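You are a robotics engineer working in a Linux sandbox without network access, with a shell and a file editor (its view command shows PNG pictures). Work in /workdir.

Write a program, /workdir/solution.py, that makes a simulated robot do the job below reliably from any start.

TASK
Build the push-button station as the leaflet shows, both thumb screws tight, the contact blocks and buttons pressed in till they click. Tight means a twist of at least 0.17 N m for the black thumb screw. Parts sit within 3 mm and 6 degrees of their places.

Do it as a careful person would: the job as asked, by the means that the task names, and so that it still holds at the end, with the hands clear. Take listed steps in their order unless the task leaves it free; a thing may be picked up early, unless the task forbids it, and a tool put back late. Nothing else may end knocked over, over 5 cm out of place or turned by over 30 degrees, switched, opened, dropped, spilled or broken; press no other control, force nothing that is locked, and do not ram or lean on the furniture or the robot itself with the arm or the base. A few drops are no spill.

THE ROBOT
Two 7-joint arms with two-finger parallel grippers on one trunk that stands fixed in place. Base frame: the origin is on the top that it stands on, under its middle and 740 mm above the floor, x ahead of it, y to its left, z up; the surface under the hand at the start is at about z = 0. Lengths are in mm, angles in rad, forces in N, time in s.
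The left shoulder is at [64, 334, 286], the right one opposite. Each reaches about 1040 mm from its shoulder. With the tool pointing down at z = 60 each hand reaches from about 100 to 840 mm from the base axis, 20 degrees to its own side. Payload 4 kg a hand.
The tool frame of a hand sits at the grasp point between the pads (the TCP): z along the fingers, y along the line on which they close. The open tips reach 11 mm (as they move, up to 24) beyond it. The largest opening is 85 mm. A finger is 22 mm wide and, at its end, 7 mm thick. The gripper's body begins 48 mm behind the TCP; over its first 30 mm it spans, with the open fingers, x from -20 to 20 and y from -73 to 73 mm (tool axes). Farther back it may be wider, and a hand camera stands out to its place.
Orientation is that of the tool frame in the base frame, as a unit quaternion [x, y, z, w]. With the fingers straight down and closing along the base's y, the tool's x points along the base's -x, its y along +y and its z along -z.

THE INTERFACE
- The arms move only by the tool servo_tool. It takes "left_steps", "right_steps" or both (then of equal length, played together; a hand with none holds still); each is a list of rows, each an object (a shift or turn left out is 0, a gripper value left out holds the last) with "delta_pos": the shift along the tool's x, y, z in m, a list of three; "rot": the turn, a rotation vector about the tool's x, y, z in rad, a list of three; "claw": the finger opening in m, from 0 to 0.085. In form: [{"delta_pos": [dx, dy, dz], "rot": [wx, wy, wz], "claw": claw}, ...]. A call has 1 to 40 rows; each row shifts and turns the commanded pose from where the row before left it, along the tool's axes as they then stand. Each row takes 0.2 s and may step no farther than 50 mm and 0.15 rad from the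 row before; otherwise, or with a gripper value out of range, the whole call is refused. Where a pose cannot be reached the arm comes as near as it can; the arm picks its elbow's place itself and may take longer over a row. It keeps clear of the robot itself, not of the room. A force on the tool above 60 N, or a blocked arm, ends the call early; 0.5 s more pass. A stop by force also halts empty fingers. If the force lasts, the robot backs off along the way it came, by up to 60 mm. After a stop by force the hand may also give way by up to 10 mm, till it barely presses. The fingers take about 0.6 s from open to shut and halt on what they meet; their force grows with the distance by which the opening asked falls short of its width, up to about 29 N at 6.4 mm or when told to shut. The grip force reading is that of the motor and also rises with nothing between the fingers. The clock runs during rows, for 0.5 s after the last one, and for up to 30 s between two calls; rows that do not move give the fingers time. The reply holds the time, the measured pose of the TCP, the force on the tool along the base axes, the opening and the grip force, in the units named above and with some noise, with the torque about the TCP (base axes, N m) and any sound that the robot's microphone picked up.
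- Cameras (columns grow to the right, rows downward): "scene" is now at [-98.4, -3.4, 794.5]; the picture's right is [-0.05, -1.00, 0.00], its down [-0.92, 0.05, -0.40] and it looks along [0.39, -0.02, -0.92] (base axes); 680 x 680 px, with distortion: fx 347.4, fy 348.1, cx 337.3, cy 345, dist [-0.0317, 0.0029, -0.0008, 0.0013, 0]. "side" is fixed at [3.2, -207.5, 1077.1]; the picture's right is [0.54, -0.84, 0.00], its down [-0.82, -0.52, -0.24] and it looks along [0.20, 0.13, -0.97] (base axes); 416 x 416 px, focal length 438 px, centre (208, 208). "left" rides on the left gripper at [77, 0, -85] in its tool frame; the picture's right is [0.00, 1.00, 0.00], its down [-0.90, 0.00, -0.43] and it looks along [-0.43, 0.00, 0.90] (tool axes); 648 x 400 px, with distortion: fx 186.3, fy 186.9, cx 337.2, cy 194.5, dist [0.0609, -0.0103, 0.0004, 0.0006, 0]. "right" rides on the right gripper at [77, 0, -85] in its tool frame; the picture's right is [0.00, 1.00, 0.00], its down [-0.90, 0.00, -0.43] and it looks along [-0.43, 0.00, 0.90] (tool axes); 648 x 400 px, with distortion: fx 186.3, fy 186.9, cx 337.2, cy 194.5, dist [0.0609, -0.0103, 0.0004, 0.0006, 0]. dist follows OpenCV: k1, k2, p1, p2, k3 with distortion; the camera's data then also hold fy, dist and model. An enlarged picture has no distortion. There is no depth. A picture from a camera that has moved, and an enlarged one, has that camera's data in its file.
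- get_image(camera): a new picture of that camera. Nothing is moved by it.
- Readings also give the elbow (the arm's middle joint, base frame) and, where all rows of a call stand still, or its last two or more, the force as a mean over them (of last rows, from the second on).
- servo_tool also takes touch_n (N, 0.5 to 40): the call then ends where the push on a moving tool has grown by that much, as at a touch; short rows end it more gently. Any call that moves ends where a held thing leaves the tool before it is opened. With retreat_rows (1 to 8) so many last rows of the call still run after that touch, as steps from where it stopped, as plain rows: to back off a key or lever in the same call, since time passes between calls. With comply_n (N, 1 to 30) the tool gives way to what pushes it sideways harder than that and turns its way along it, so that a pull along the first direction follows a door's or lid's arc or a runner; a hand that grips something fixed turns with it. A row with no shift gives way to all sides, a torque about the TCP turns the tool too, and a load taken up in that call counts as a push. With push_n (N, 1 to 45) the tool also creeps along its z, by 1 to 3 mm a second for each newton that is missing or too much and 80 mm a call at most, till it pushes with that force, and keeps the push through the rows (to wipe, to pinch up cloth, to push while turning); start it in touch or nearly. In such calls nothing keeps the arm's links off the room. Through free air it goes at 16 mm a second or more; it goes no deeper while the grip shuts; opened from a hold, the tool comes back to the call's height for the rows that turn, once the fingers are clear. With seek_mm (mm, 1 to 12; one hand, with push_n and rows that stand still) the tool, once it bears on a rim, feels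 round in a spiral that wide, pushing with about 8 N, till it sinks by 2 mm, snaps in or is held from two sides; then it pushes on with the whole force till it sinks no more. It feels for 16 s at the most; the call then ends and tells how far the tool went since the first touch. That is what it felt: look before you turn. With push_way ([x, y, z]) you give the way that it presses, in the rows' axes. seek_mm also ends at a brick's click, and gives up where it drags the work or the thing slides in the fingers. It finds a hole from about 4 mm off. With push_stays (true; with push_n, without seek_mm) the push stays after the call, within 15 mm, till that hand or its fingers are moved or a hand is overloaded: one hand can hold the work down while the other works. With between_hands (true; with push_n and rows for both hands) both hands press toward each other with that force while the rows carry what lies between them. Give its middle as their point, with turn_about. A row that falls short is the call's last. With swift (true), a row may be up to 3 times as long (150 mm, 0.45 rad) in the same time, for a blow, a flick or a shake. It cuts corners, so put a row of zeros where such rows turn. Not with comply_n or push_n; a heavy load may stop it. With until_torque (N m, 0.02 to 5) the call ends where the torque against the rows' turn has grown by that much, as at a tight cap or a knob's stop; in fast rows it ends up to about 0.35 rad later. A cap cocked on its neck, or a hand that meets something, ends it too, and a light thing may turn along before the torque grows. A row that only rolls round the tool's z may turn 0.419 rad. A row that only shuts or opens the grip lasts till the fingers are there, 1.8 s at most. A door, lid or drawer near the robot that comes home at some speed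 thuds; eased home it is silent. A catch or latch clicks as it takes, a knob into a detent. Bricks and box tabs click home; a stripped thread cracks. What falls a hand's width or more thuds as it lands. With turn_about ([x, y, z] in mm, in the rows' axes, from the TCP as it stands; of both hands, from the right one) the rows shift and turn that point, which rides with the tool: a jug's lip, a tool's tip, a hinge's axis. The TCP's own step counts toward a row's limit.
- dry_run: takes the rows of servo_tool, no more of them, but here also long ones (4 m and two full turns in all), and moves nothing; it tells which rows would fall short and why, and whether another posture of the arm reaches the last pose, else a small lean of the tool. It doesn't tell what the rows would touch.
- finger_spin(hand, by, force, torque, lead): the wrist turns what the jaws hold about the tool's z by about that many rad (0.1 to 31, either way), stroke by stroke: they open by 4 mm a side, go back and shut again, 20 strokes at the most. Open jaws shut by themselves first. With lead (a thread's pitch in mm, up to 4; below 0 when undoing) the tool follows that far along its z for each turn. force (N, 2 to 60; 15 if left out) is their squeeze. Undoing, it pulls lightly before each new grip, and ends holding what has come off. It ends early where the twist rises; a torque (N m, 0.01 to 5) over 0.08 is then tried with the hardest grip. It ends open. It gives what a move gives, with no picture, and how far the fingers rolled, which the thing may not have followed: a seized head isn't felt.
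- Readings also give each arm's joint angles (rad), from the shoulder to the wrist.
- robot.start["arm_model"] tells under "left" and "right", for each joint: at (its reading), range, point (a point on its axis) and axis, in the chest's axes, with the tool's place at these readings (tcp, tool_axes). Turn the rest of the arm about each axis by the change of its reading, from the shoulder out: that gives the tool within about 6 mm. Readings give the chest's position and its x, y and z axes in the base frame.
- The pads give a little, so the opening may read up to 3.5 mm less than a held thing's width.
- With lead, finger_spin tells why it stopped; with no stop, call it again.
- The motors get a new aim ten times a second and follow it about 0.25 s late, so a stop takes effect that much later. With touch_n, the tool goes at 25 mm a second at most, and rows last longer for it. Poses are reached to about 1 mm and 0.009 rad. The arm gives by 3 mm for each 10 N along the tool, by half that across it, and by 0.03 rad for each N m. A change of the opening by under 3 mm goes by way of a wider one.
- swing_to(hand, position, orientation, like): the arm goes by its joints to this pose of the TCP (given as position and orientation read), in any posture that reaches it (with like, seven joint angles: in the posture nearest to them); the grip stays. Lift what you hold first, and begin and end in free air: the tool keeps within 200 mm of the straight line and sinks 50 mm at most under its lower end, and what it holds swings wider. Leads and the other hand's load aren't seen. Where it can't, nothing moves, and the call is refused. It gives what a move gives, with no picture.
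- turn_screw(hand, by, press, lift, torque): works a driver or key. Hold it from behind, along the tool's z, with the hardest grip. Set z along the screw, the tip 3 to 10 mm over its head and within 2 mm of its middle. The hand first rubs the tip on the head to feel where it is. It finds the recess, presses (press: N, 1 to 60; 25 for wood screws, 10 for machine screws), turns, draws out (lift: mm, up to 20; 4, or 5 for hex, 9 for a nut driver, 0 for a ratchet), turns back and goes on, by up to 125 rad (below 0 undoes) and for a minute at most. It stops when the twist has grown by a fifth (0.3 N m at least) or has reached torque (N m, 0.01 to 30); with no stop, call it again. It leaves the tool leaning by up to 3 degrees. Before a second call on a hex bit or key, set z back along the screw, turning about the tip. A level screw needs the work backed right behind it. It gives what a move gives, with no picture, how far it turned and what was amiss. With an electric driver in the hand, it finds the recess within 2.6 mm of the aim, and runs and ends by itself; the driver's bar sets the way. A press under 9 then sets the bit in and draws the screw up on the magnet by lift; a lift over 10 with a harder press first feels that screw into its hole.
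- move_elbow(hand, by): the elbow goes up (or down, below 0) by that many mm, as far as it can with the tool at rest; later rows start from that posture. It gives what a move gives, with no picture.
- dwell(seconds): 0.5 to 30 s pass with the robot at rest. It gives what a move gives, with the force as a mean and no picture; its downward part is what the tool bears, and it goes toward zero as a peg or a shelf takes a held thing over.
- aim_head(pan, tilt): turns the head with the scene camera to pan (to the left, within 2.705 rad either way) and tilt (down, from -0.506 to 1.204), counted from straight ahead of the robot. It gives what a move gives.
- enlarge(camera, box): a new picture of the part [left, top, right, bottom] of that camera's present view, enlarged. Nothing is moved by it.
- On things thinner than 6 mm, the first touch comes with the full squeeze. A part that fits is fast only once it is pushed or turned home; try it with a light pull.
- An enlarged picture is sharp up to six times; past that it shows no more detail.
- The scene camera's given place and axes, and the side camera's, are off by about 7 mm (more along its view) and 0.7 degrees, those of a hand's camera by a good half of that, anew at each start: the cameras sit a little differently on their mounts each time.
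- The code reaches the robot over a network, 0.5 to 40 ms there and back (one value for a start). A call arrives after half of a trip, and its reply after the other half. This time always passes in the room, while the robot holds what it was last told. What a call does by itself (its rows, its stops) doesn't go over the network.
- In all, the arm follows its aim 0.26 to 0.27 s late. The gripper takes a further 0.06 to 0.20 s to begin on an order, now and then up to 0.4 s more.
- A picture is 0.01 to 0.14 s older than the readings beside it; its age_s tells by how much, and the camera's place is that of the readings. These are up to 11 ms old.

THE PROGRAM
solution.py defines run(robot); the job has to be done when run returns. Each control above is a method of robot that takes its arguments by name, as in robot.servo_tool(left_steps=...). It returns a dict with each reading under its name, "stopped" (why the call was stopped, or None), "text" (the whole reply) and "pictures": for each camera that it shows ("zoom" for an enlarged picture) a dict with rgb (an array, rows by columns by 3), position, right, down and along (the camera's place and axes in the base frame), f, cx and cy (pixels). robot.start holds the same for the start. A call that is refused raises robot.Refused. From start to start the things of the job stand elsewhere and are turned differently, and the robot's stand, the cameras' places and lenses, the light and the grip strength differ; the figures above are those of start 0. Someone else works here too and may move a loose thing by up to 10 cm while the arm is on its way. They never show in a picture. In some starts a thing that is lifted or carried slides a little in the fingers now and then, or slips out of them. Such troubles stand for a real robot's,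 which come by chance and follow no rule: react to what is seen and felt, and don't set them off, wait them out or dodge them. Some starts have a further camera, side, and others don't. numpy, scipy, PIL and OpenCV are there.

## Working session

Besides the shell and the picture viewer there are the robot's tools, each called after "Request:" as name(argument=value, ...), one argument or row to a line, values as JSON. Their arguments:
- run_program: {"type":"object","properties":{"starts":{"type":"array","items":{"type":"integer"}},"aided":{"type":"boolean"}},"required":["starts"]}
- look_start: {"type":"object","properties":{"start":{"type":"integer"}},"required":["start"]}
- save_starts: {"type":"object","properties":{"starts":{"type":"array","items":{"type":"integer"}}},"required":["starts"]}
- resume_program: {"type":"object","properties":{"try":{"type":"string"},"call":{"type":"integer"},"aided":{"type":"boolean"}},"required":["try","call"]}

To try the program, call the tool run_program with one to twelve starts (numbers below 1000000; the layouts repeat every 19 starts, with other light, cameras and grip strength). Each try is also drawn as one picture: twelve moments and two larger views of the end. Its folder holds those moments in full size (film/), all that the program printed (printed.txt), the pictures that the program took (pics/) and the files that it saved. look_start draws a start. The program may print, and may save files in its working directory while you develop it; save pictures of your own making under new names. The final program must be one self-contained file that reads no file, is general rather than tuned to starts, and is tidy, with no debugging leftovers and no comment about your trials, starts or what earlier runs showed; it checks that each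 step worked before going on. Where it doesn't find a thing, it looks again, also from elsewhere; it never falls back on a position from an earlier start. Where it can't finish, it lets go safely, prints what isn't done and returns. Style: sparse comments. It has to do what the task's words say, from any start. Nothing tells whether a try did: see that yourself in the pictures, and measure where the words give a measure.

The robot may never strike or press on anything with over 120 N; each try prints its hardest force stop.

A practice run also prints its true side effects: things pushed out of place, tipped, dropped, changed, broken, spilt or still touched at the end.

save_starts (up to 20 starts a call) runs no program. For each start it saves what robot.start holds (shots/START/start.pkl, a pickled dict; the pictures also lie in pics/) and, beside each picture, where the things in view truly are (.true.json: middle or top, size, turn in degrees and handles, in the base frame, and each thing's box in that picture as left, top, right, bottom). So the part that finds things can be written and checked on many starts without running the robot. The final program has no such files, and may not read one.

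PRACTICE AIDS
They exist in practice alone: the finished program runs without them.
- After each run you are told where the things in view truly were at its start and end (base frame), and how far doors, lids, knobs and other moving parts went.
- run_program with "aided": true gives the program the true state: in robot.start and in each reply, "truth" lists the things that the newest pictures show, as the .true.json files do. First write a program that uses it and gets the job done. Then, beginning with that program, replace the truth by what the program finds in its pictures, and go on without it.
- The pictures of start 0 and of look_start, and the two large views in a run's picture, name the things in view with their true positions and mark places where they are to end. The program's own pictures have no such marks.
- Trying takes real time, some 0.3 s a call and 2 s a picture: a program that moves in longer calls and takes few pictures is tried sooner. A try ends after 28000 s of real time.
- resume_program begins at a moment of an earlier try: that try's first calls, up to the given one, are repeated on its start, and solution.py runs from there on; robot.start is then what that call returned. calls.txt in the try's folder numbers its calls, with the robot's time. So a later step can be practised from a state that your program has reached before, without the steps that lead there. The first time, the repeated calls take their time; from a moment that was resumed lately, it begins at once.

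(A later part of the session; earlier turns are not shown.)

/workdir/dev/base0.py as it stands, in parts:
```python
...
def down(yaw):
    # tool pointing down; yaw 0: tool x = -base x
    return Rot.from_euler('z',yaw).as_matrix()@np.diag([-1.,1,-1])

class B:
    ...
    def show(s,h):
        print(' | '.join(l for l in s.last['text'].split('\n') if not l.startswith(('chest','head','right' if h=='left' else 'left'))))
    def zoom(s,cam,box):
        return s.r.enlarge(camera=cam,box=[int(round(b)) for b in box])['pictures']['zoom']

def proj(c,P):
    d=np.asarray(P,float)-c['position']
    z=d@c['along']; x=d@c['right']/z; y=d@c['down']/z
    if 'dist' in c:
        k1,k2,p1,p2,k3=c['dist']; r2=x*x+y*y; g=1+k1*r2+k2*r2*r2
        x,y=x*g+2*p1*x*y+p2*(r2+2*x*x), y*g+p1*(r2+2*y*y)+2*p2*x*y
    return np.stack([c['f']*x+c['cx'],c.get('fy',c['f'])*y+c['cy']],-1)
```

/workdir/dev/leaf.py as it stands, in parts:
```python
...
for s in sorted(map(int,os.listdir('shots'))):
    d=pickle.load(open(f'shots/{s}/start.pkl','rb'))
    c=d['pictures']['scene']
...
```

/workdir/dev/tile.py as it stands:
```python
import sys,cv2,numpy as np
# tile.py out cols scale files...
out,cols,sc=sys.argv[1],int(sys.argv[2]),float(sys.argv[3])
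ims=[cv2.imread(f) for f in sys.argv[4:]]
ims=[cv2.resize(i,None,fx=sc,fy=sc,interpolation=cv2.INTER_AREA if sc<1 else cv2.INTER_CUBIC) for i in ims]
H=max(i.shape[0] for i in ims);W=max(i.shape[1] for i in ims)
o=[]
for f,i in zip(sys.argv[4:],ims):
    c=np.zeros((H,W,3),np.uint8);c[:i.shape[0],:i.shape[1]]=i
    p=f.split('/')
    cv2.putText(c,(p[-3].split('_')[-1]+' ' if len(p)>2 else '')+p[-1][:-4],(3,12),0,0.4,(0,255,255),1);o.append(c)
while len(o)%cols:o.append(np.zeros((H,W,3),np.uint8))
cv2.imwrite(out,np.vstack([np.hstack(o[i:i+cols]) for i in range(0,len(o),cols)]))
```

```bash
cd /workdir; head -8 runs/006_start4/printed.txt | cut -c1-900; grep -o "time: [0-9.]*\|[a-z]*_position: [^|]*\|joint angles: [^|]*\|elbow: [^|]*\|z of: [^|]*" runs/006_start4/printed.txt | paste - - - - - | cut -c1-220; ls runs/006_start4/pics/*.png | wc -l; f=($(ls runs/006_start4/pics/*zoom.png)); python3 dev/tile.py v/a.png 3 1 ${f[@]:0:12};python3 dev/tile.py v/b.png 3 1 ${f[@]:12:13}
```

```text
left hand would fall short: row 1 (row 1: joint 6, 7 at its end (1 is at the shoulder); short by 2.0 mm and 1.501 rad; another posture of the arm reaches the last pose)
{'stopped': None, 'text': 'every row is in reach', 'every row is in reach': '', 'truth': [{'name': 'station box', 'centre': [304.0, -60.0, 25.0], 'size': [220.0, 104.0, 50.0], 'yaw': -90.0, 'tilt': 0, 'foot_top_z': [0.0, 50.0]}, {'name': 'station cover', 'centre': [406.0, 142.0, 16.0], 'size': [196.0, 58.0, 14.0], 'yaw': -94.0, 'tilt': 6, 'foot_top_z': [4.0, 29.0]}, {'name': 'green legend plate', 'centre': [260.0, -307.0, 22.0], 'size': [36.0, 47.0, 10.0], 'yaw': -90.0, 'tilt': 0, 'foot_top_z': [17.0, 27.0]}, {'name': 'red legend plate', 'centre': [260.0, -375.0, 22.0], 'size': [36.0, 47.0, 10.0], 'yaw': -90.0, 'tilt':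 0, 'foot_top_z': [17.0, 27.0]}, {'name': 'blue legend plate', 'centre': [260.0, -239.0, 22.0], 'size': [36.0, 47.0, 10.0], 'yaw': -90.0, 'tilt': 0, 'foot_top_z': [17.0, 27.0]}, {'name': 'green contact block', 'centre': [368.0, 303.0, 27.0], 'size': [22.0, 34.0, 34.0], 'yaw
time: 8.0 | left_position: [379.4, -61.6, 114.6] | left_orientation: [0.0, 1.0, 0.0, 0.0] | left_ft_force: [-0.1, -0.6, 0.1] | left_torque: [0.03, 0.02, -0.03] | left_width: 85.3 | left_grip_force: 0.0 | left_joint angles: [0.539, 0.745, -0.581, 1.56, 0.464, 0.977, 1.878] | left_elbow: [305.8, 190.1, 596.4] | left joints allow a turn about the tool's z of: [1.571, -6.109]
time: 10.1 | left_position: [289.6, -61.0, 94.0] | left_orientation: [0.0, 1.0, 0.0, 0.0] | left_ft_force: [-0.2, 0.5, -0.4] | left_torque: [-0.01, -0.02, -0.01] | left_width: 85.3 | left_grip_force: 0.1 | left_joint angles: [0.665, 0.686, -0.572, 1.77, 0.483, 0.829, 1.674] | left_elbow: [274.3, 174.9, 611.9] | left joints allow a turn about the tool's z of: [1.92, -6.109]
time: 13.2 | left_position: [307.2, 16.9, 115.3] | left_orientation: [0.708, -0.706, 0.0, 0.0] | left_ft_force: [0.0, 0.8, 0.9] | left_torque: [0.02, 0.02, 0.01] | left_width: 85.3 | left_grip_force: 0.2 | left_joint angles: [0.777, 0.482, -0.168, 1.943, 0.117, 0.728, 0.555] | left_elbow: [200.9, 196.1, 656.1] | left joints allow a turn about the tool's z of: [3.491, -4.887]
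time: 14.4 | left_position: [301.5, -73.1, 93.1] | left_orientation: [0.708, -0.706, -0.003, -0.003] | left_ft_force: [0.1, -0.3, 0.1] | left_torque: [0.0, -0.01, 0.0] | left_width: 85.3 | left_grip_force: 0.1 | left_joint angles: [0.927, 0.644, -0.157, 1.717, 0.134, 0.798, 0.422] | left_elbow: [216.3, 130.6, 625.6] | left joints allow a turn about the tool's z of: [3.491, -4.538]
time: 17.5 | left_position: [228.1, -57.4, 117.8] | left_orientation: [1.0, -0.005, 0.002, 0.004] | left_ft_force: [-0.8, 0.0, -0.1] | left_torque: [0.0, 0.02, 0.0] | left_width: 85.3 | left_grip_force: 0.2 | left_joint angles: [1.358, 0.506, 0.279, 1.887, -0.195, 0.764, -0.962] | left_elbow: [106.8, 131.8, 650.0] | left joints allow a turn about the tool's z of: [5.236, -2.618]
time: 18.8 | left_position: [318.1, -60.1, 93.3] | left_orientation: [1.0, -0.008, -0.003, 0.0] | left_ft_force: [1.4, -0.3, -0.4] | left_torque: [-0.01, -0.01, 0.03] | left_width: 85.3 | left_grip_force: 0.0 | left_joint angles: [1.147, 0.634, 0.253, 1.738, -0.215, 0.801, -0.775] | left_elbow: [168.1, 104.7, 623.9] | left joints allow a turn about the tool's z of: [4.887, -2.967]
time: 8.0	left_position: [379.4, -61.6, 114.6] 	joint angles: [0.539, 0.745, -0.581, 1.56, 0.464, 0.977, 1.878] 	elbow: [305.8, 190.1, 596.4] 	z of: [1.571, -6.109]
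time: 10.1	left_position: [289.6, -61.0, 94.0] 	joint angles: [0.665, 0.686, -0.572, 1.77, 0.483, 0.829, 1.674] 	elbow: [274.3, 174.9, 611.9] 	z of: [1.92, -6.109]
time: 13.2	left_position: [307.2, 16.9, 115.3] 	joint angles: [0.777, 0.482, -0.168, 1.943, 0.117, 0.728, 0.555] 	elbow: [200.9, 196.1, 656.1] 	z of: [3.491, -4.887]
time: 14.4	left_position: [301.5, -73.1, 93.1] 	joint angles: [0.927, 0.644, -0.157, 1.717, 0.134, 0.798, 0.422] 	elbow: [216.3, 130.6, 625.6] 	z of: [3.491, -4.538]
time: 17.5	left_position: [228.1, -57.4, 117.8] 	joint angles: [1.358, 0.506, 0.279, 1.887, -0.195, 0.764, -0.962] 	elbow: [106.8, 131.8, 650.0] 	z of: [5.236, -2.618]
time: 18.8	left_position: [318.1, -60.1, 93.3] 	joint angles: [1.147, 0.634, 0.253, 1.738, -0.215, 0.801, -0.775] 	elbow: [168.1, 104.7, 623.9] 	z of: [4.887, -2.967]
time: 24.1	left_position: [484.1, 141.5, 91.4] 	joint angles: [0.024, 0.719, -0.613, 1.737, 0.524, 0.85, 2.272] 	elbow: [332.5, 328.9, 606.3] 	z of: [1.222, -6.283]
time: 25.5	left_position: [342.1, 141.9, 73.7] 	joint angles: [0.176, 0.552, -0.562, 2.161, 0.553, 0.578, 1.993] 	elbow: [274.2, 298.3, 645.6] 	z of: [1.745, -6.283]
time: 28.5	left_position: [336.7, 225.7, 98.6] 	joint angles: [0.171, 0.356, -0.218, 2.278, 0.134, 0.52, 1.075] 	elbow: [200.8, 311.5, 678.7] 	z of: [3.316, -5.76]
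time: 30.7	left_position: [335.4, 89.3, 82.7] 	joint angles: [0.599, 0.496, -0.161, 2.086, 0.148, 0.571, 0.71] 	elbow: [226.7, 221.0, 656.0] 	z of: [3.316, -5.061]
time: 32.4	left_position: [193.1, -18.0, 92.2] 	joint angles: [1.087, 0.485, -0.157, 2.051, 0.131, 0.616, 0.232] 	elbow: [156.2, 157.1, 659.3] 	z of: [3.84, -4.189]
time: 33.9	left_position: [193.2, -152.3, 70.8] 	joint angles: [1.204, 0.73, -0.15, 1.627, 0.138, 0.798, 0.154] 	elbow: [164.1, 74.1, 600.2] 	z of: [3.665, -3.84]
time: 37.4	left_position: [313.2, 249.7, 72.3] 	joint angles: [0.117, 0.396, -0.229, 2.398, 0.237, 0.367, 1.014] 	elbow: [217.6, 314.6, 674.9] 	z of: [3.142, -5.76]
time: 43.6	right_position: [335.6, -324.7, 96.8] 	joint angles: [-0.738, 0.543, -1.026, 2.325, 0.794, 0.681, 2.051] 	elbow: [211.3, -478.8, 649.8] 	z of: [6.283, -1.745]
time: 46.6	right_position: [262.8, -309.8, 89.6] 	joint angles: [-0.867, 0.808, -1.501, 2.527, 1.098, 0.935, 1.473] 	elbow: [245.5, -566.6, 579.2] 	z of: [5.236, -1.92]
time: 50.1	right_position: [258.7, -235.7, 76.8] 	joint angles: [-0.419, 0.674, -1.236, 2.506, 1.1, 0.726, -0.136] 	elbow: [292.7, -444.6, 619.8] 	z of: [4.189, -3.84]
time: 53.9	right_position: [361.2, -446.4, 96.4] 	joint angles: [-1.237, 1.058, -1.531, 2.18, 1.157, 1.253, 1.96] 	elbow: [167.4, -677.2, 500.6] 	z of: [6.283, -1.222] 
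time: 56.0	right_position: [288.3, -438.3, 85.3] 	joint angles: [-1.367, 0.993, -1.543, 2.4, 1.169, 1.133, 1.957] 	elbow: [121.7, -677.0, 521.0] 	z of: [6.283, -1.396] 
time: 58.6	right_position: [294.6, -375.1, 80.0] 	joint angles: [-1.056, 0.698, -1.248, 2.447, 1.07, 0.77, 0.55] 	elbow: [182.1, -562.0, 613.1] 	z of: [6.283, -3.142] 
30
```

View /workdir/v/a.png

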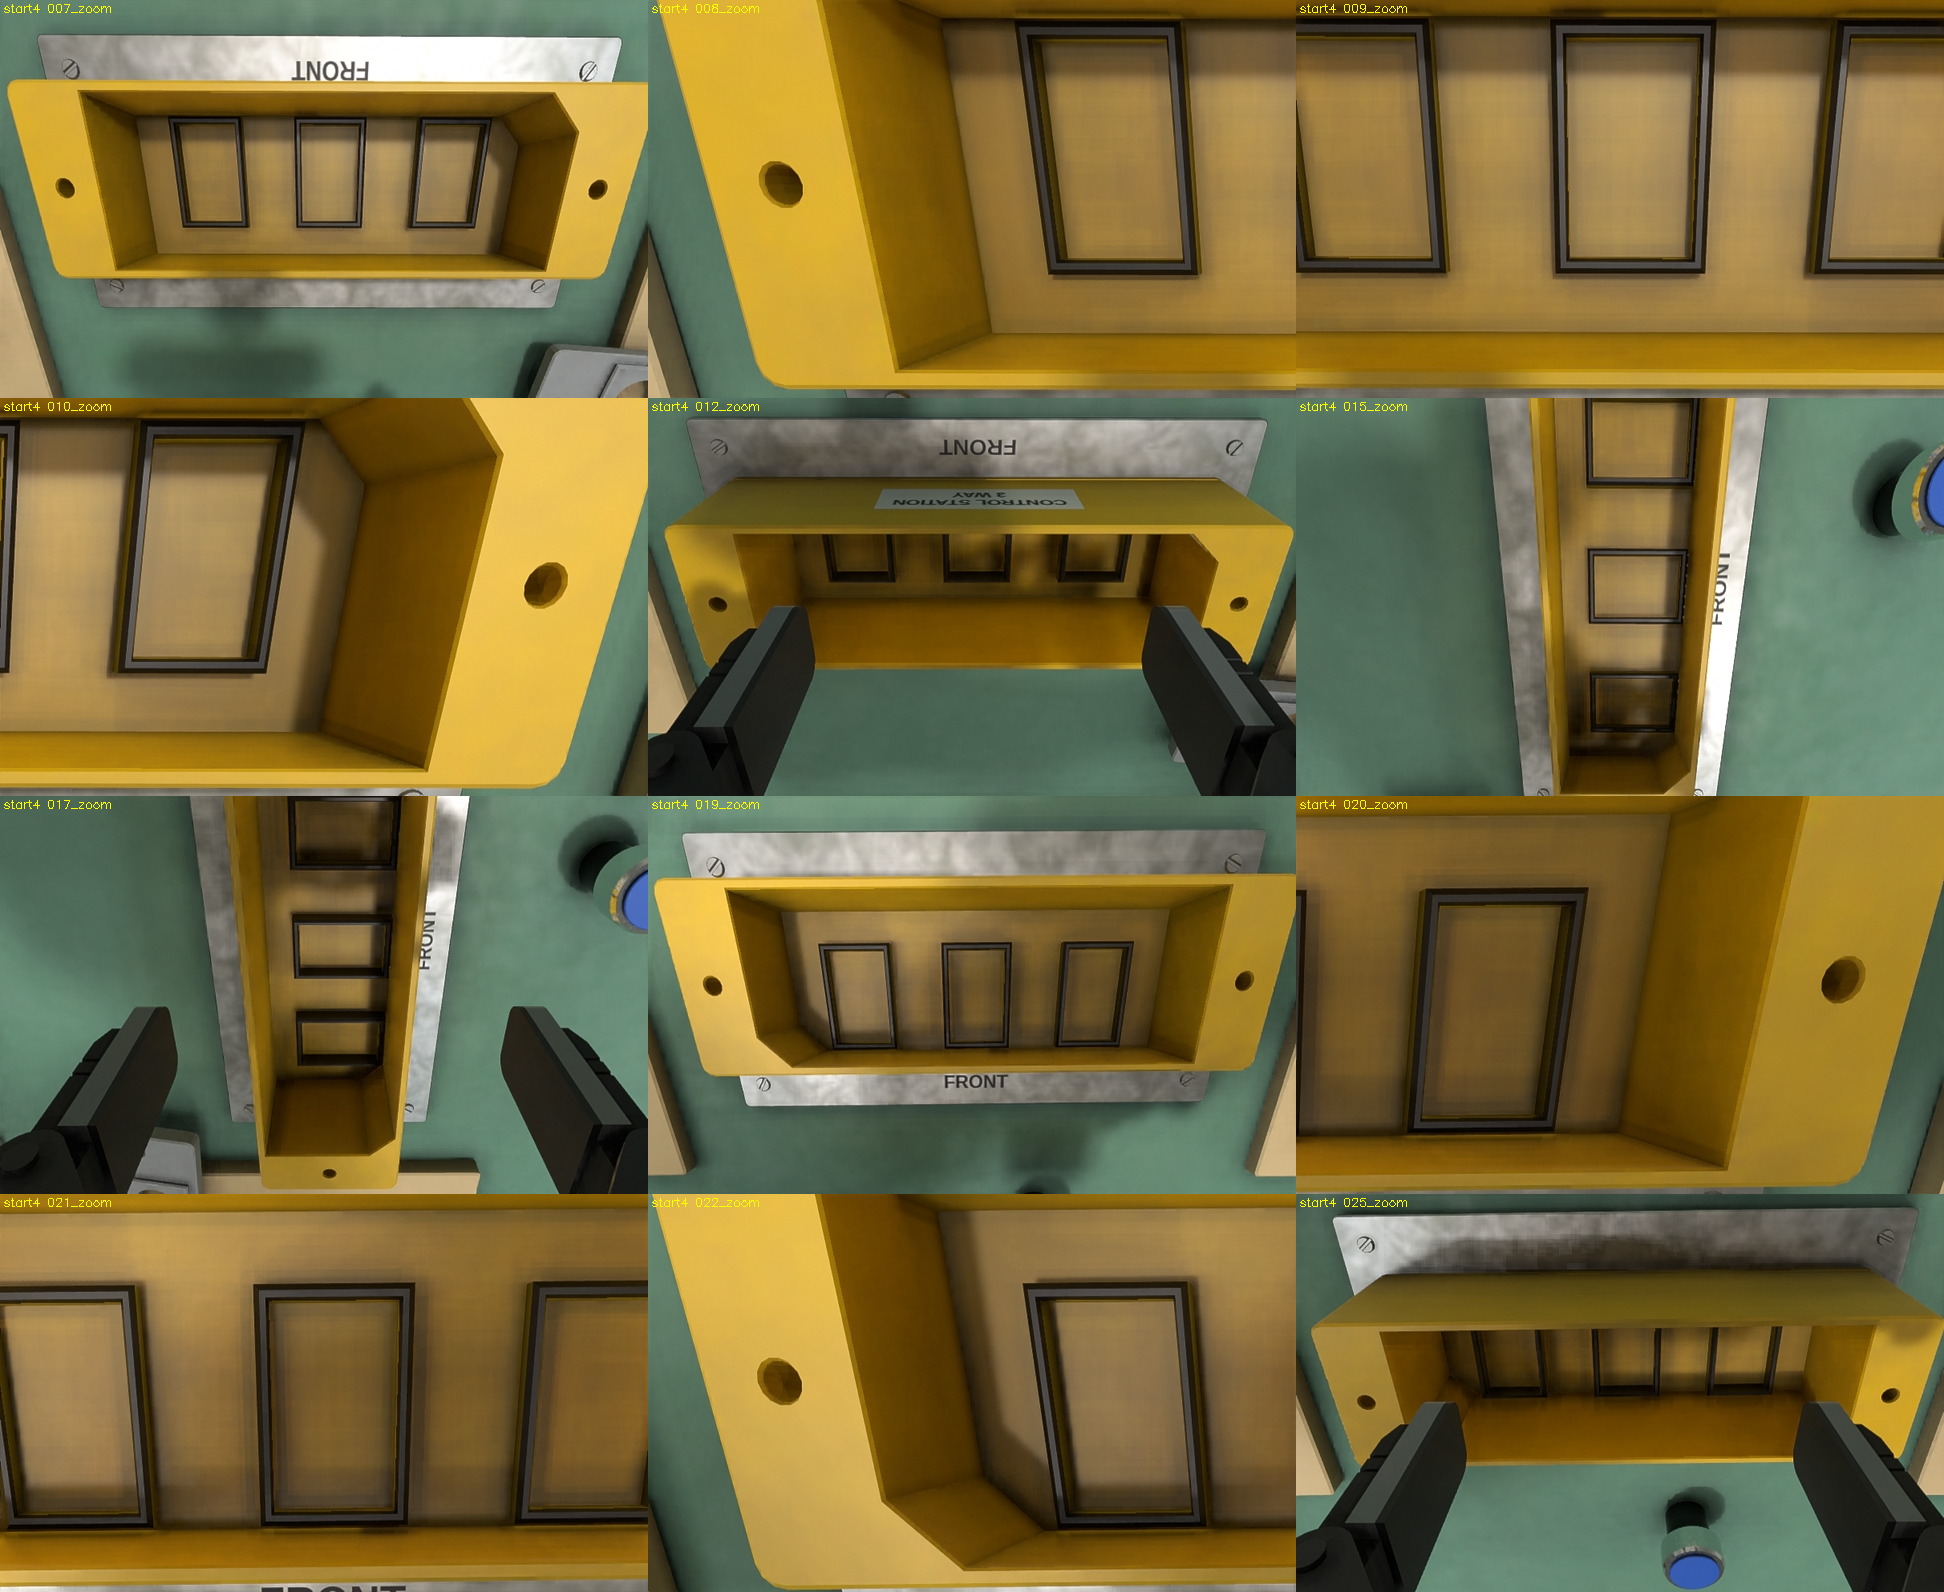

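View /workdir/v/b.png

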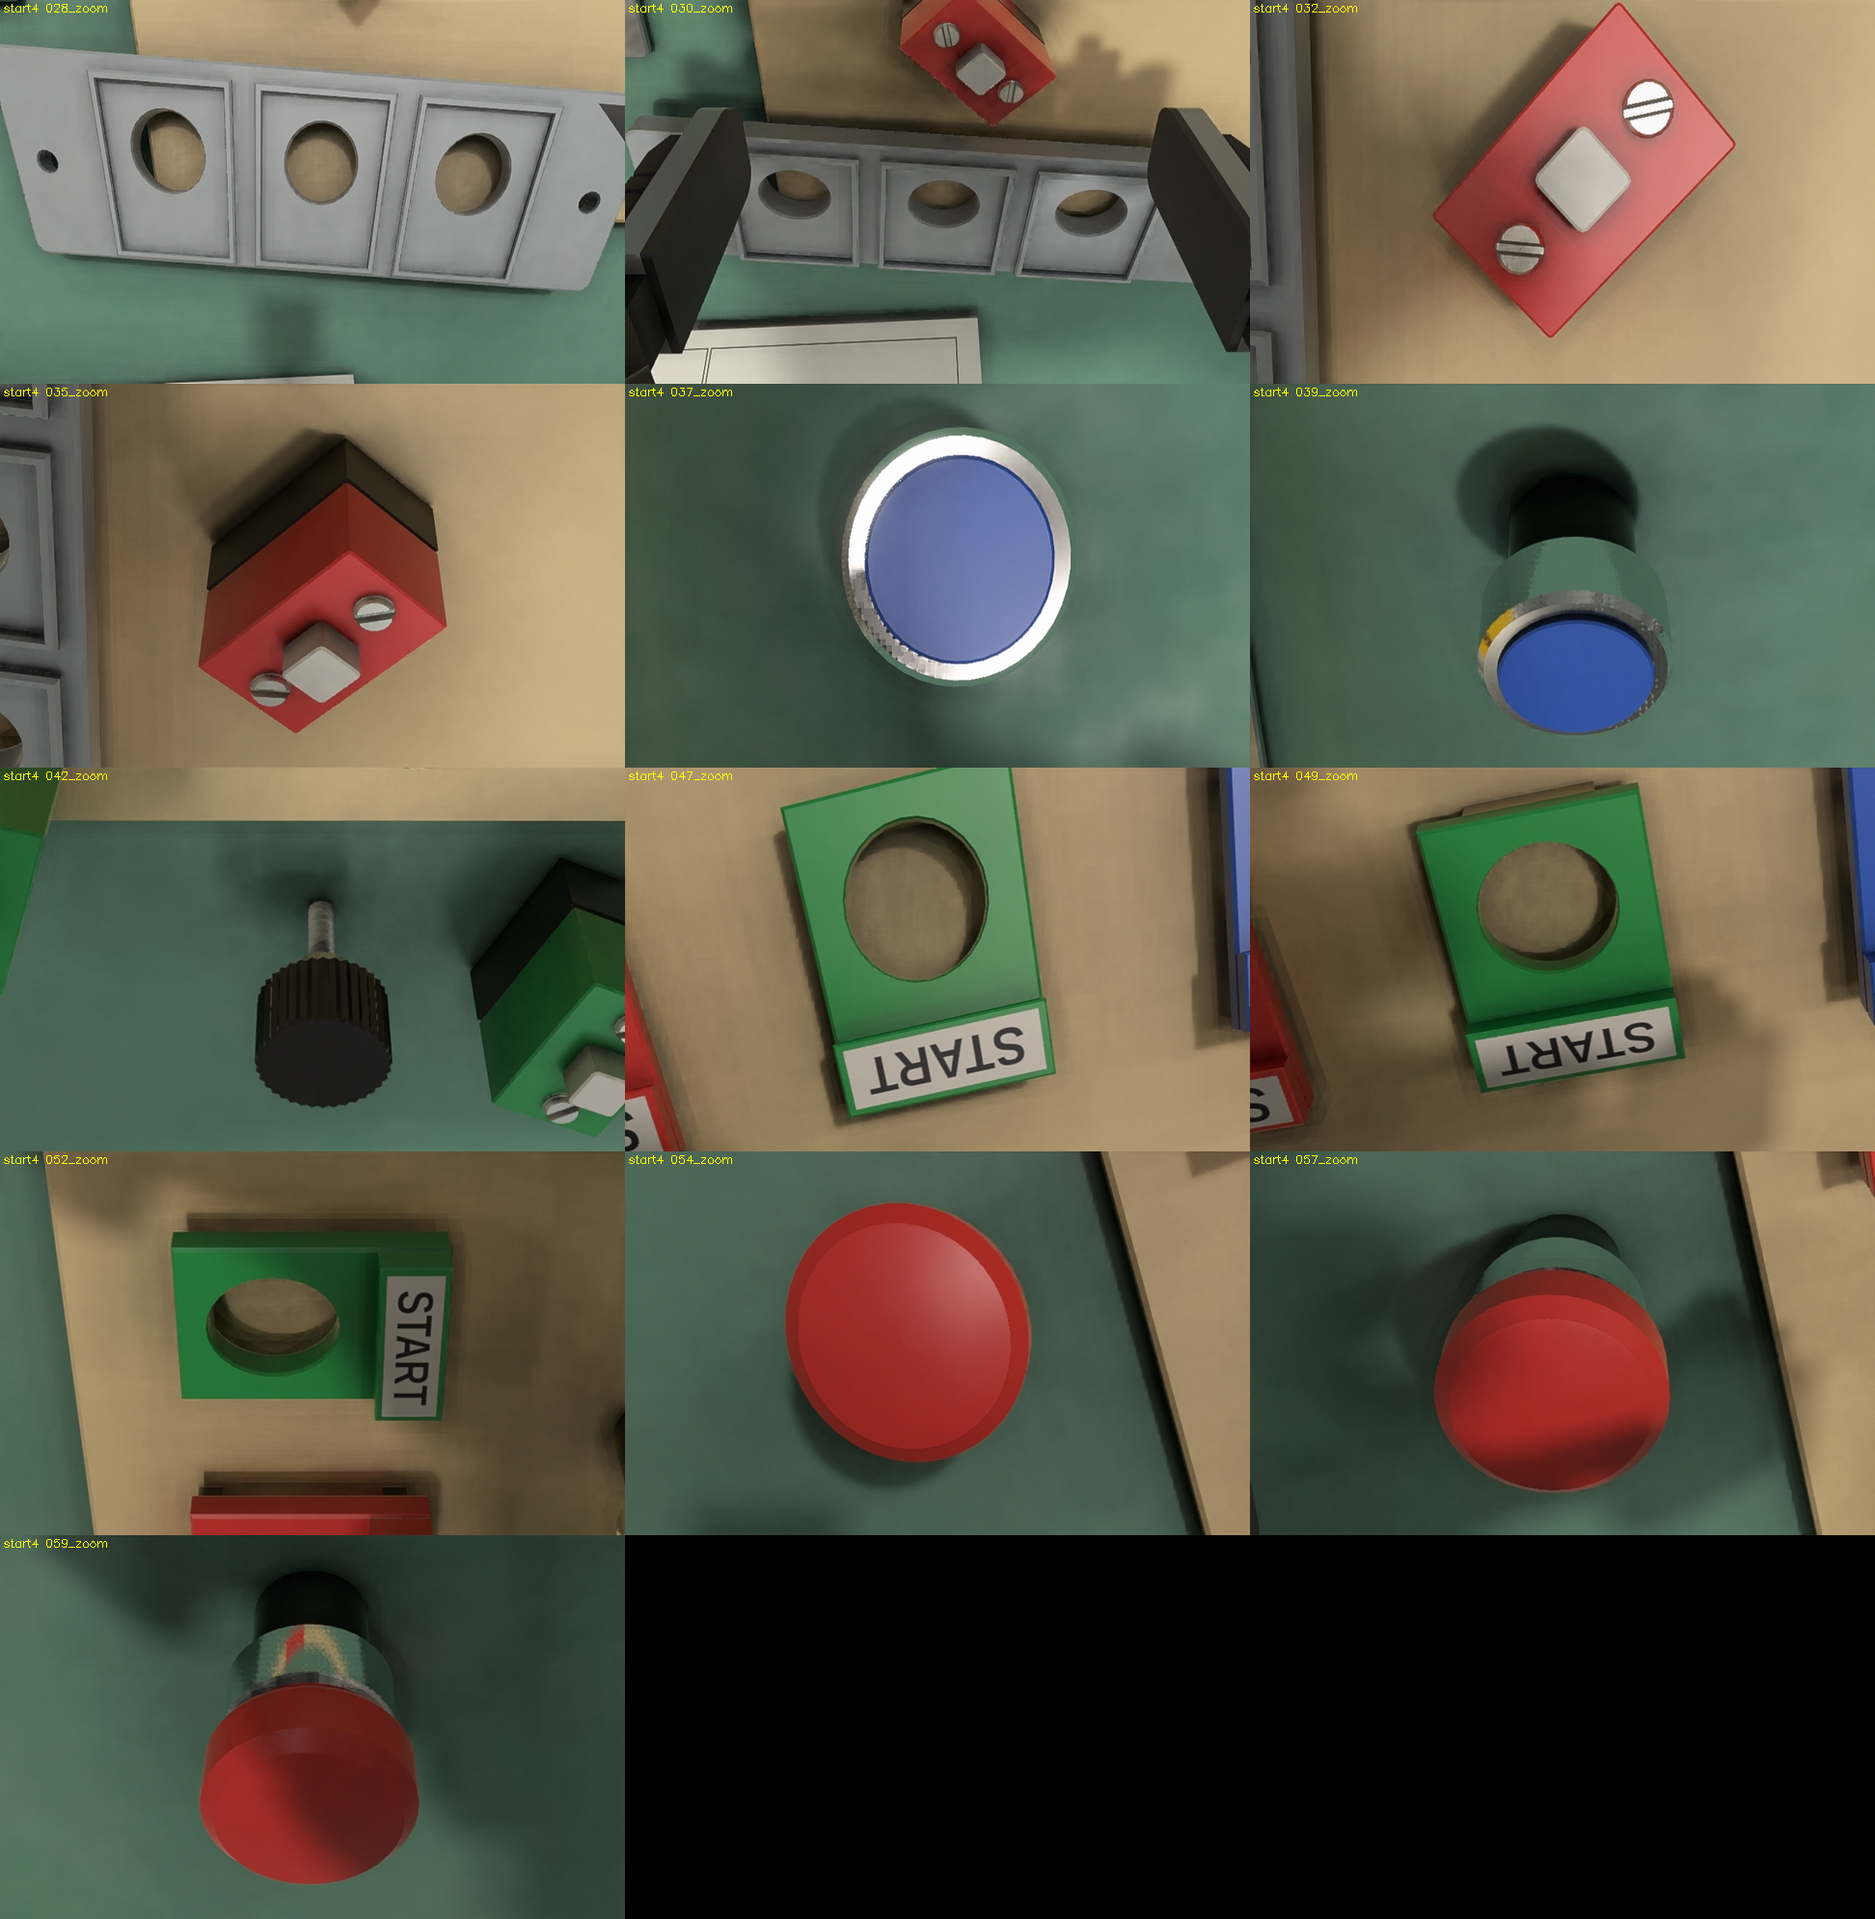

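```bash
cd /workdir; cat > dev/room.py <<'E'
import pickle, numpy as np, cv2, json,os,sys
sys.path.insert(0,'dev')
from base0 import *
ims=[]
for s in [0,3,4,5,8,14,15,16,17,13,18,9]:
    d=pickle.load(open(f'shots/{s}/start.pkl','rb'))
    c=d['pictures']['scene']
    xs=np.arange(900,-300,-5.);ys=np.arange(1000,-1000,-5.)
    P=np.stack(np.broadcast_arrays(xs[:,None],ys[None,:],0.),-1)
    uv=proj(c,P).astype(np.float32)
    im=cv2.remap(c['rgb'][:,:,::-1].copy(),uv[...,0],uv[...,1],1)
    for y in range(-900,901,100): cv2.line(im,((1000-y)//5,0),((1000-y)//5,240 if y in(-700,0,700) else 6),(0,0,255),1)
    for x in range(-200,901,100): cv2.line(im,(0,(900-x)//5),(400 if x in (0,700) else 6,(900-x)//5),(0,0,255),1)
    cv2.putText(im,str(s),(5,20),0,0.6,(0,255,255),2)
    ims.append(im)
    h=d['pictures']['left'];R=Rot.from_quat(d['left_orientation']).as_matrix()
    print(s,np.round(R.T@(h['position']-d['left_position']),1),np.round(R.T@h['along'],4),np.round(R.T@h['right'],4),h['cx'],h['cy'],h['dist'], np.round(d['arm_model']['left']['point'][1],1),d['arm_model']['left']['point'][0])
cv2.imwrite('v/a.png',np.vstack([np.hstack(ims[i:i+4]) for i in range(0,len(ims),4)]))
d=pickle.load(open(f'shots/0/start.pkl','rb'))
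for h in('left','right'):
    m=d['arm_model'][h]
    pts=np.array(m['point']+[m['tcp']]);ax=np.array(m['axis']);R=np.array(m['tool_axes']).T
    for i in range(7):
        r=Rot.from_rotvec(-ax[i]*m['at'][i]).as_matrix()
        pts[i+1:]=(pts[i+1:]-pts[i])@r.T+pts[i]; ax[i+1:]=ax[i+1:]@r.T; R=r@R
    print(h,np.round(pts,1),np.round(ax,3),np.round(R,3))
E
python3 dev/room.py
```

```text
0 [ 76.5   0.8 -83.8] [-4.318e-01 -5.000e-04  9.019e-01] [0.001 1.    0.001] 337.2 194.5 [ 0.0609 -0.0103  0.0004  0.0006  0.    ] [ 63.5 334.1   0. ] [60.0, 330.0, -128.3]
3 [ 77.5   0.7 -84.6] [-0.4315  0.001   0.9021] [ 2.0e-04  1.0e+00 -1.1e-03] 337.2 194.5 [ 0.0609 -0.0103  0.0004  0.0006  0.    ] [ 62.9 334.5   0. ] [60.0, 330.0, -128.3]
4 [ 77.2   0.4 -84.2] [-0.4297  0.0014  0.9029] [-1.0e-04  1.0e+00 -1.6e-03] 337.2 194.5 [ 0.0609 -0.0103  0.0004  0.0006  0.    ] [ 60.4 335.4   0. ] [60.0, 330.0, -128.3]
5 [ 76.1  -0.1 -84.1] [-0.4297  0.0016  0.9031] [ 2.2e-03  1.0e+00 -7.0e-04] 337.2 194.5 [ 0.0609 -0.0103  0.0004  0.0006  0.    ] [ 57.  334.5   0. ] [60.0, 330.0, -128.3]
8 [ 77.9   0.2 -84. ] [-0.4302  0.002   0.9028] [ 0.0012  1.     -0.0017] 337.2 194.5 [ 0.0609 -0.0103  0.0004  0.0006  0.    ] [ 56.7 334.2   0. ] [60.0, 330.0, -128.3]
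14 [ 77.9  -0.1 -84.1] [-4.299e-01  1.000e-04  9.028e-01] [-1.3e-03  1.0e+00 -7.0e-04] 337.2 194.5 [ 0.0609 -0.0103  0.0004  0.0006  0.    ] [ 56.3 333.9   0. ] [60.0, 330.0, -128.3]
15 [ 78.1  -0.2 -82.9] [-4.309e-01 -7.000e-04  9.024e-01] [-1.3e-03  1.0e+00  1.0e-04] 337.2 194.5 [ 0.0609 -0.0103  0.0004  0.0006  0.    ] [ 58.5 335.2   0. ] [60.0, 330.0, -128.3]
16 [ 77.5   0.  -84.2] [-4.292e-01  7.000e-04  9.032e-01] [-0.001   1.     -0.0013] 337.2 194.5 [ 0.0609 -0.0103  0.0004  0.0006  0.    ] [ 62.2 334.9   0. ] [60.0, 330.0, -128.3]
17 [ 76.6  -0.9 -84.2] [-4.296e-01 -7.000e-04  9.030e-01] [1.e-04 1.e+00 8.e-04] 337.2 194.5 [ 0.0609 -0.0103  0.0004  0.0006  0.    ] [ 64.3 333.2   0. ] [60.0, 330.0, -128.3]
13 [ 76.4   0.9 -84.3] [-4.326e-01 -5.000e-04  9.016e-01] [-0.0012  1.      0.    ] 337.2 194.5 [ 0.0609 -0.0103  0.0004  0.0006  0.    ] [ 62.3 334.8   0. ] [60.0, 330.0, -128.3]
18 [ 76.9  -0.8 -84.1] [-0.4305  0.0016  0.9026] [ 3.0e-04  1.0e+00 -1.7e-03] 337.2 194.5 [ 0.0609 -0.0103  0.0004  0.0006  0.    ] [ 60.7 335.3   0. ] [60.0, 330.0, -128.3]
9 [ 76.1   0.2 -84. ] [-4.312e-01 -3.000e-04  9.023e-01] [-1.1e-03  1.0e+00 -2.0e-04] 337.2 194.5 [ 0.0609 -0.0103  0.0004  0.0006  0.    ] [ 58.4 335.1   0. ] [60.0, 330.0, -128.3]
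left [[  60.   330.  -128.3]
 [  60.   335.4   -0. ]
 [  60.   341.8  210.4]
 [  60.   335.4  420.9]
 [  60.   329.   629.3]
 [  59.9  328.8  735.2]
 [  59.9  328.7  902.7]
 [  59.8  328.6 1044.7]] [[ 0.  0. -1.]
 [ 0.  1.  0.]
 [-0.  0.  1.]
 [-0.  1. -0.]
 [-0.  0.  1.]
 [-0.  1. -0.]
 [-0.  0.  1.]] [[-1. -0. -0.]
 [ 0. -1.  0.]
 [-0.  0.  1.]]
right [[  60.  -330.  -128.3]
 [  60.  -335.4   -0. ]
 [  60.  -341.7  210.4]
 [  60.  -335.3  420.8]
 [  60.1 -328.9  629.3]
 [  60.1 -328.7  735.2]
 [  60.  -328.6  902.6]
 [  60.  -328.7 1044.7]] [[ 0.  0.  1.]
 [ 0.  1.  0.]
 [-0. -0. -1.]
 [ 0.  1. -0.]
 [-0. -0. -1.]
 [ 0.  1. -0.]
 [ 0. -0. -1.]] [[-1.  0. -0.]
 [-0. -1.  0.]
 [-0. -0.  1.]]
```

View /workdir/v/a.png

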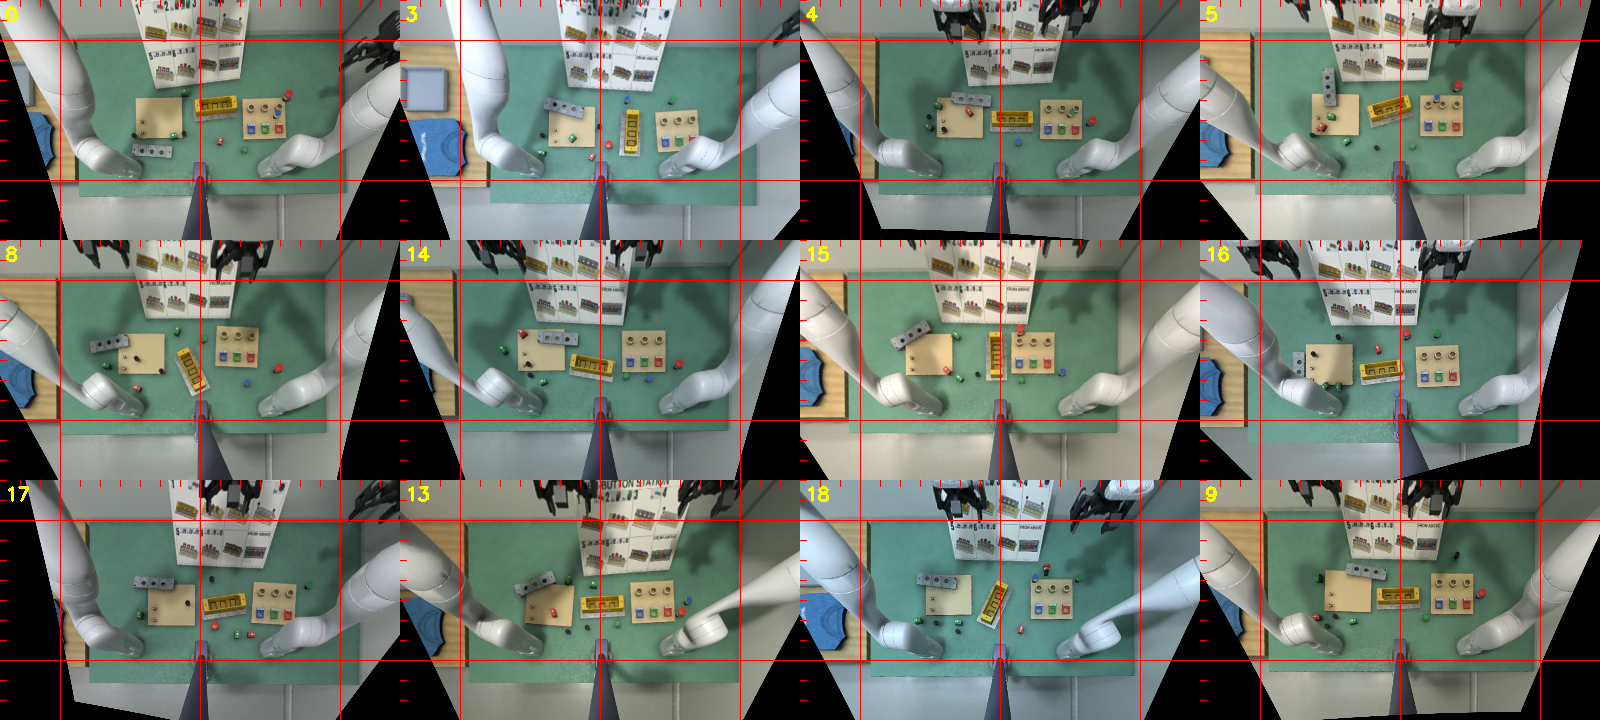

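```bash
cd /workdir; cat > dev/chk.py <<'E'
import json,re,glob,numpy as np
from scipy.spatial.transform import Rotation as Rot
L=[l for l in open('runs/006_start4/printed.txt') if l.startswith('time')]
zs=[7,12,15,17,19,25,28,30,32,35,37,39,42,47,49,52,54,57,59]
for l,z in zip(L,zs):
    p=np.array(eval(re.search(r'_position: (\[.*?\])',l).group(1)));q=eval(re.search(r'_orientation: (\[.*?\])',l).group(1))
    c=json.load(open(f'runs/006_start4/pics/{z:03d}_zoom.json'));R=Rot.from_quat(q).as_matrix()
    C=np.array([c['right'],c['down'],c['along']]).T
    a=np.radians(25.5);M=np.array([[0,1,0],[-np.cos(a),0,-np.sin(a)],[-np.sin(a),0,np.cos(a)]]).T
    R2=C@M.T
    print(z,np.round(R.T@(c['position']-p),1),np.round(R2.T@(c['position']-p),1),np.round(Rot.from_matrix(R.T@R2).as_rotvec()*1000,1),np.round(c['position']-p-R2@[77,0,-84.5],1),c['f'],c['cx'],c['cy'])
E
python3 dev/chk.py; cat runs/006_start4/calls.txt | head -12; ls -la --time-style=full-iso runs/006_start4/pics | awk '{print $7,$9}' | sed -n '4,8p;60,62p'
```

```text
7 [ 77.1   0.6 -84.3] [ 77.1   0.7 -84.3] [-1.6  0.3  0.4] [-0.1  0.7 -0.2] 402.0 319.8 380.6
12 [ 77.    0.7 -84.3] [ 77.1   0.9 -84.3] [-2.   0.7  0.1] [-0.1  0.9 -0.3] 452.5 321.3 124.0
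15 [ 76.3   0.2 -84.2] [ 76.    0.2 -84.4] [-0.9 -3.2  0.9] [-0.2  1.  -0.1] 400.7 314.9 384.0
17 [ 76.    0.1 -84.1] [ 76.1   0.  -84.1] [-1.2  1.   2.7] [-0.   0.9 -0.4] 447.1 330.2 127.3
19 [ 76.5  -1.  -84.5] [ 76.5  -1.2 -84.5] [ 1.2 -0.2  1.5] [-0.5  1.2  0. ] 410.7 320.7 384.7
25 [ 76.4  -0.8 -84.1] [ 76.3  -1.1 -84.1] [ 2.5 -0.6  0.2] [-0.6  1.1 -0.4] 452.5 324.8 124.0
28 [ 77.1   0.4 -84.4] [ 77.2   0.6 -84.3] [-1.7  1.2 -1.2] [-0.2  0.6 -0.2] 437.9 322.5 406.7
30 [ 76.8   0.8 -84.2] [ 77.    0.9 -84. ] [-2.4  2.4  1.8] [-0.   0.9 -0.5] 569.2 324.8 6.1
32 [ 76.4   0.2 -84.2] [ 76.2   0.  -84.3] [ 0.1 -2.1  1.9] [-0.   0.8 -0.2] 1033.1 336.1 676.1
35 [ 76.3   0.4 -83.9] [ 76.    0.5 -84.1] [-1.3 -2.8  0.1] [-0.5  1.  -0.4] 1135.6 334.5 -181.8
37 [ 75.8  -0.  -84.3] [ 75.8   0.  -84.3] [-0.2  0.1 -0.3] [-0.   1.2 -0.2] 1050.0 314.1 667.7
39 [ 75.7  -0.2 -84.1] [ 75.6  -0.1 -84.2] [-0.8 -1.3 -0.1] [ 0.1  1.4 -0.3] 1135.6 316.2 -193.6
42 [ 76.2  -0.2 -84.2] [ 76.2  -0.1 -84.3] [ 0.1 -0.8 -0.4] [ 0.1  0.9 -0.3] 1139.9 322.2 -336.4
47 [ 76.7  -0.2 -84.7] [ 76.8  -0.2 -84.6] [-2.1  1.2  2.2] [ 0.1 -0.2  0.1] 910.9 306.0 637.3
49 [ 76.8  -0.  -84.7] [ 76.9  -0.  -84.6] [-1.4  1.2  1.7] [ 0.1 -0.   0.1] 1064.6 311.1 190.2
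52 [ 76.5   0.1 -84.7] [ 76.7  -0.  -84.6] [-0.2  2.   1.6] [-0.  -0.3  0.1] 1137.3 316.2 -235.6
54 [ 76.3   0.4 -85.1] [ 76.5   0.5 -85. ] [-1.6  2.1  1.3] [0.6 0.3 0.5] 932.5 464.6 546.6
57 [ 76.5  -0.1 -84.7] [ 76.7  -0.  -84.5] [-2.5  2.7  0.9] [ 0.3 -0.1 -0. ] 1051.5 377.9 115.0
59 [ 76.6   0.1 -84.8] [ 76.7  -0.1 -84.7] [0.9 1.7 2. ] [-0.1 -0.3  0.2] 1137.3 328.2 -241.6
1 3.0 s servo_tool
2 3.1 s dry_run
3 3.1 s dry_run
4 5.4 s servo_tool
5 8.0 s servo_tool
6 8.0 s enlarge
7 8.1 s enlarge
8 8.1 s enlarge
9 8.2 s enlarge
10 10.1 s servo_tool
11 10.2 s enlarge
12 13.2 s servo_tool
00:00:00.000000000 000_left.json
00:00:00.000000000 000_left.png
00:00:00.000000000 000_right.json
00:00:00.000000000 000_right.png
00:00:00.000000000 000_scene.json
00:00:00.000000000 057_zoom.json
00:00:00.000000000 057_zoom.png
00:00:00.000000000 059_zoom.json
```

```bash
cd /workdir; cat > dev/kin0.py <<'E'
def spin(axis, angle):
    return Rot.from_rotvec(np.multiply.outer(angle, axis)).as_matrix()
class Chain:
    def __init__(s, start, hand):
        m=start['arm_model'][hand]; C=np.array(start['chest axes']).T
        s.pts=np.array(m['point']+[m['tcp']])@C.T+start['chest position']; s.ax=np.array(m['axis'])@C.T
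        s.ax/=np.linalg.norm(s.ax,axis=1)[:,None]
        s.R=C@np.array(m['tool_axes']).T; s.at=np.array(m['at']); s.lim=np.array(m['range'])
        s.pts,s.ax,s.R=s.fk(np.zeros(7)); s.at=np.zeros(7)
    def fk(s,q):
        rs=Rot.from_rotvec(s.ax*(q-s.at)[:,None]).as_matrix()
        R=np.eye(3); pts=[s.pts[0]]; ax=[]
        for i in range(7):
            ax.append(R@s.ax[i]); R=R@rs[i]; pts.append(pts[-1]+R@(s.pts[i+1]-s.pts[i]))
        return np.array(pts),np.array(ax),R@s.R
    def ik(s,p,R,q3=0.):
        w=p-R[:,2]*309.5-s.pts[1]; d=np.linalg.norm(w)
        q4=np.arccos(np.clip((d*d-421**2-314.3**2)/(2*421*314.3),-1,1))
        q2=np.arccos(w[2]/d)-np.arctan2(314.3*np.sin(q4),421+314.3*np.cos(q4))
        q=np.array([np.arctan2(w[1],w[0])*s.ax[0,2],q2,q3,q4,0,0,0])
        free=[0,1,3,4,5,6]
        for it in range(30):
            if it<3:
                q[4:]=0; M=(s.fk(q)[2]@s.R.T).T@R@s.R.T
                e=Rot.from_matrix(M).as_euler('ZYZ'); q[4:]=e*[s.ax[4,2],1,s.ax[6,2]]
            pts,ax,Rq=s.fk(q)
            e=np.r_[p-pts[7],300*Rot.from_matrix(R@Rq.T).as_rotvec()]
            if np.abs(e).max()<.05: break
            J=np.c_[np.cross(ax,pts[7]-pts[:7]),300*ax].T[:,free]
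            q[free]+=np.clip(np.linalg.solve(J.T@J+np.eye(6)*10,J.T@e),-.5,.5)
        else: return None
        return (q+np.pi)%(2*np.pi)-np.pi
def swing(b,h,p,R,q3=0.):
    k=Chain(b.r.start,h); q=k.ik(np.array(p,float),R,q3)
    print('want',h,p,np.round(q,2))
    try:
        b.last=b.r.swing_to(hand=h,position=list(map(float,p)),orientation=Rot.from_matrix(R).as_quat().tolist(),like=q.tolist()); b.show(h)
    except b.r.Refused as e: print('REFUSED',e)
def swingq(b,h,q):
    k=Chain(b.r.start,h); pts,_,R=k.fk(np.array(q,float))
    print('want',h,np.round(pts[7]),np.round(q,2))
    try:
        b.last=b.r.swing_to(hand=h,position=pts[7].tolist(),orientation=Rot.from_matrix(R).as_quat().tolist(),like=list(map(float,q))); b.show(h)
    except b.r.Refused as e: print('REFUSED',e)
E
cat dev/base0.py dev/kin0.py > solution.py; cat >> solution.py <<'E'
def run(robot):
    b=B(robot)
    swing(b,'left',[150,680,400],down(np.pi+1.3))
    swingq(b,'right',[0,-.3,0,1.2,0,1.2,0])
    robot.get_image(camera='scene')
    swing(b,'right',[350,-200,250],down(np.pi/2))
    # left looks at the right hand from the side
    Rl=down(np.pi/2)@Rot.from_euler('y',-np.radians(64.5)).as_matrix()
    print(Rl)
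    swing(b,'left',[350,170,260],Rl)
    for w in (85,45,20,0):
        b.last=robot.servo_tool(right_steps=[{'claw':w/1000}]*3); b.show('right')
        b.zoom('left',[237,130,437,253])
    robot.get_image(camera='left')
    swing(b,'right',[350,-200,250],down(np.pi))
    b.zoom('left',[137,50,537,300])
    b.last=robot.servo_tool(right_steps=[{'claw':.085}]*3)
    b.zoom('left',[137,50,537,300])
    swing(b,'right',[350,-300,400],down(np.pi))
    Rl=down(0.6)@Rot.from_euler('y',-np.radians(60)).as_matrix()@Rot.from_euler('z',0).as_matrix()
    Rl=down(np.pi/2-.5)@Rot.from_euler('y',-np.radians(55)).as_matrix()
    swing(b,'left',[250,200,220],Rl)
    robot.get_image(camera='left')
E
python3 - <<'E'
import pickle,numpy as np
exec(open('/workdir/solution.py').read())
d=pickle.load(open('/workdir/shots/4/start.pkl','rb'))
k=Chain(d,'left')
for a in (64.5,-64.5):
    Rl=down(np.pi/2)@Rot.from_euler('y',np.radians(a)).as_matrix()
    print(a,Rl[:,2],Rl@[-.43,0,.9],Rl@[77,0,-85],k.ik(np.array([350,170,260.]),Rl))
print(k.ik(np.array([150,680,400.]),down(np.pi+1.3)))
E
```

```text
64.5 [-2.00414193e-16 -9.02585284e-01 -4.30511097e-01] [-1.39267927e-16 -6.27206984e-01 -7.75571659e-01] [9.67457108e-15 4.35703947e+01 1.06092510e+02] [-0.39298555  0.41038509  0.          2.24960076 -1.0251184   1.34769968
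  2.68744614]
-64.5 [ 2.00414193e-16  9.02585284e-01 -4.30511097e-01] [2.21477620e-16 9.97446528e-01 6.51685143e-04] [-2.43958417e-14 -1.09869104e+02 -3.29056237e+01] [0.9850532  0.74588193 0.         1.52083859 0.55114944 1.87667864
 0.46142215]
[-1.32174064e+00  1.12097485e-01  0.00000000e+00  1.44109732e+00
  5.69464504e-05  1.58847192e+00  2.22111696e-02]
```

```bash
cd /workdir; cat dev/base0.py dev/kin0.py > solution.py; cat >> solution.py <<'E'
def run(robot):
    b=B(robot)
    swing(b,'left',[150,680,400],down(np.pi+1.3))
    swingq(b,'right',[0,-.3,0,1.2,0,1.2,0])
    robot.get_image(camera='scene')
    swing(b,'right',[350,-250,200],down(np.pi/2))
    Rl=down(-np.pi/2)@Rot.from_euler('y',-np.radians(64.5)).as_matrix()
    swing(b,'left',[300,60,300],Rl)
    robot.get_image(camera='left')
    swing(b,'right',[300,-250,200],down(np.pi/2))
    b.zoom('left',[217,70,457,218])
    swing(b,'right',[300,-250,200],down(np.pi))
    b.zoom('left',[217,70,457,218])
    for w in (45,20,0):
        b.last=robot.servo_tool(right_steps=[{'claw':w/1000}]*3); b.show('right')
        b.zoom('left',[277,150,397,224])
    swing(b,'right',[350,-300,400],down(np.pi))
    Rl=down(-np.pi/2-.5)@Rot.from_euler('y',-np.radians(55)).as_matrix()
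    swing(b,'left',[200,200,250],Rl)
    robot.get_image(camera='left')
    b.zoom('left',[137,50,537,300])
E
```

```text
(no output)
```

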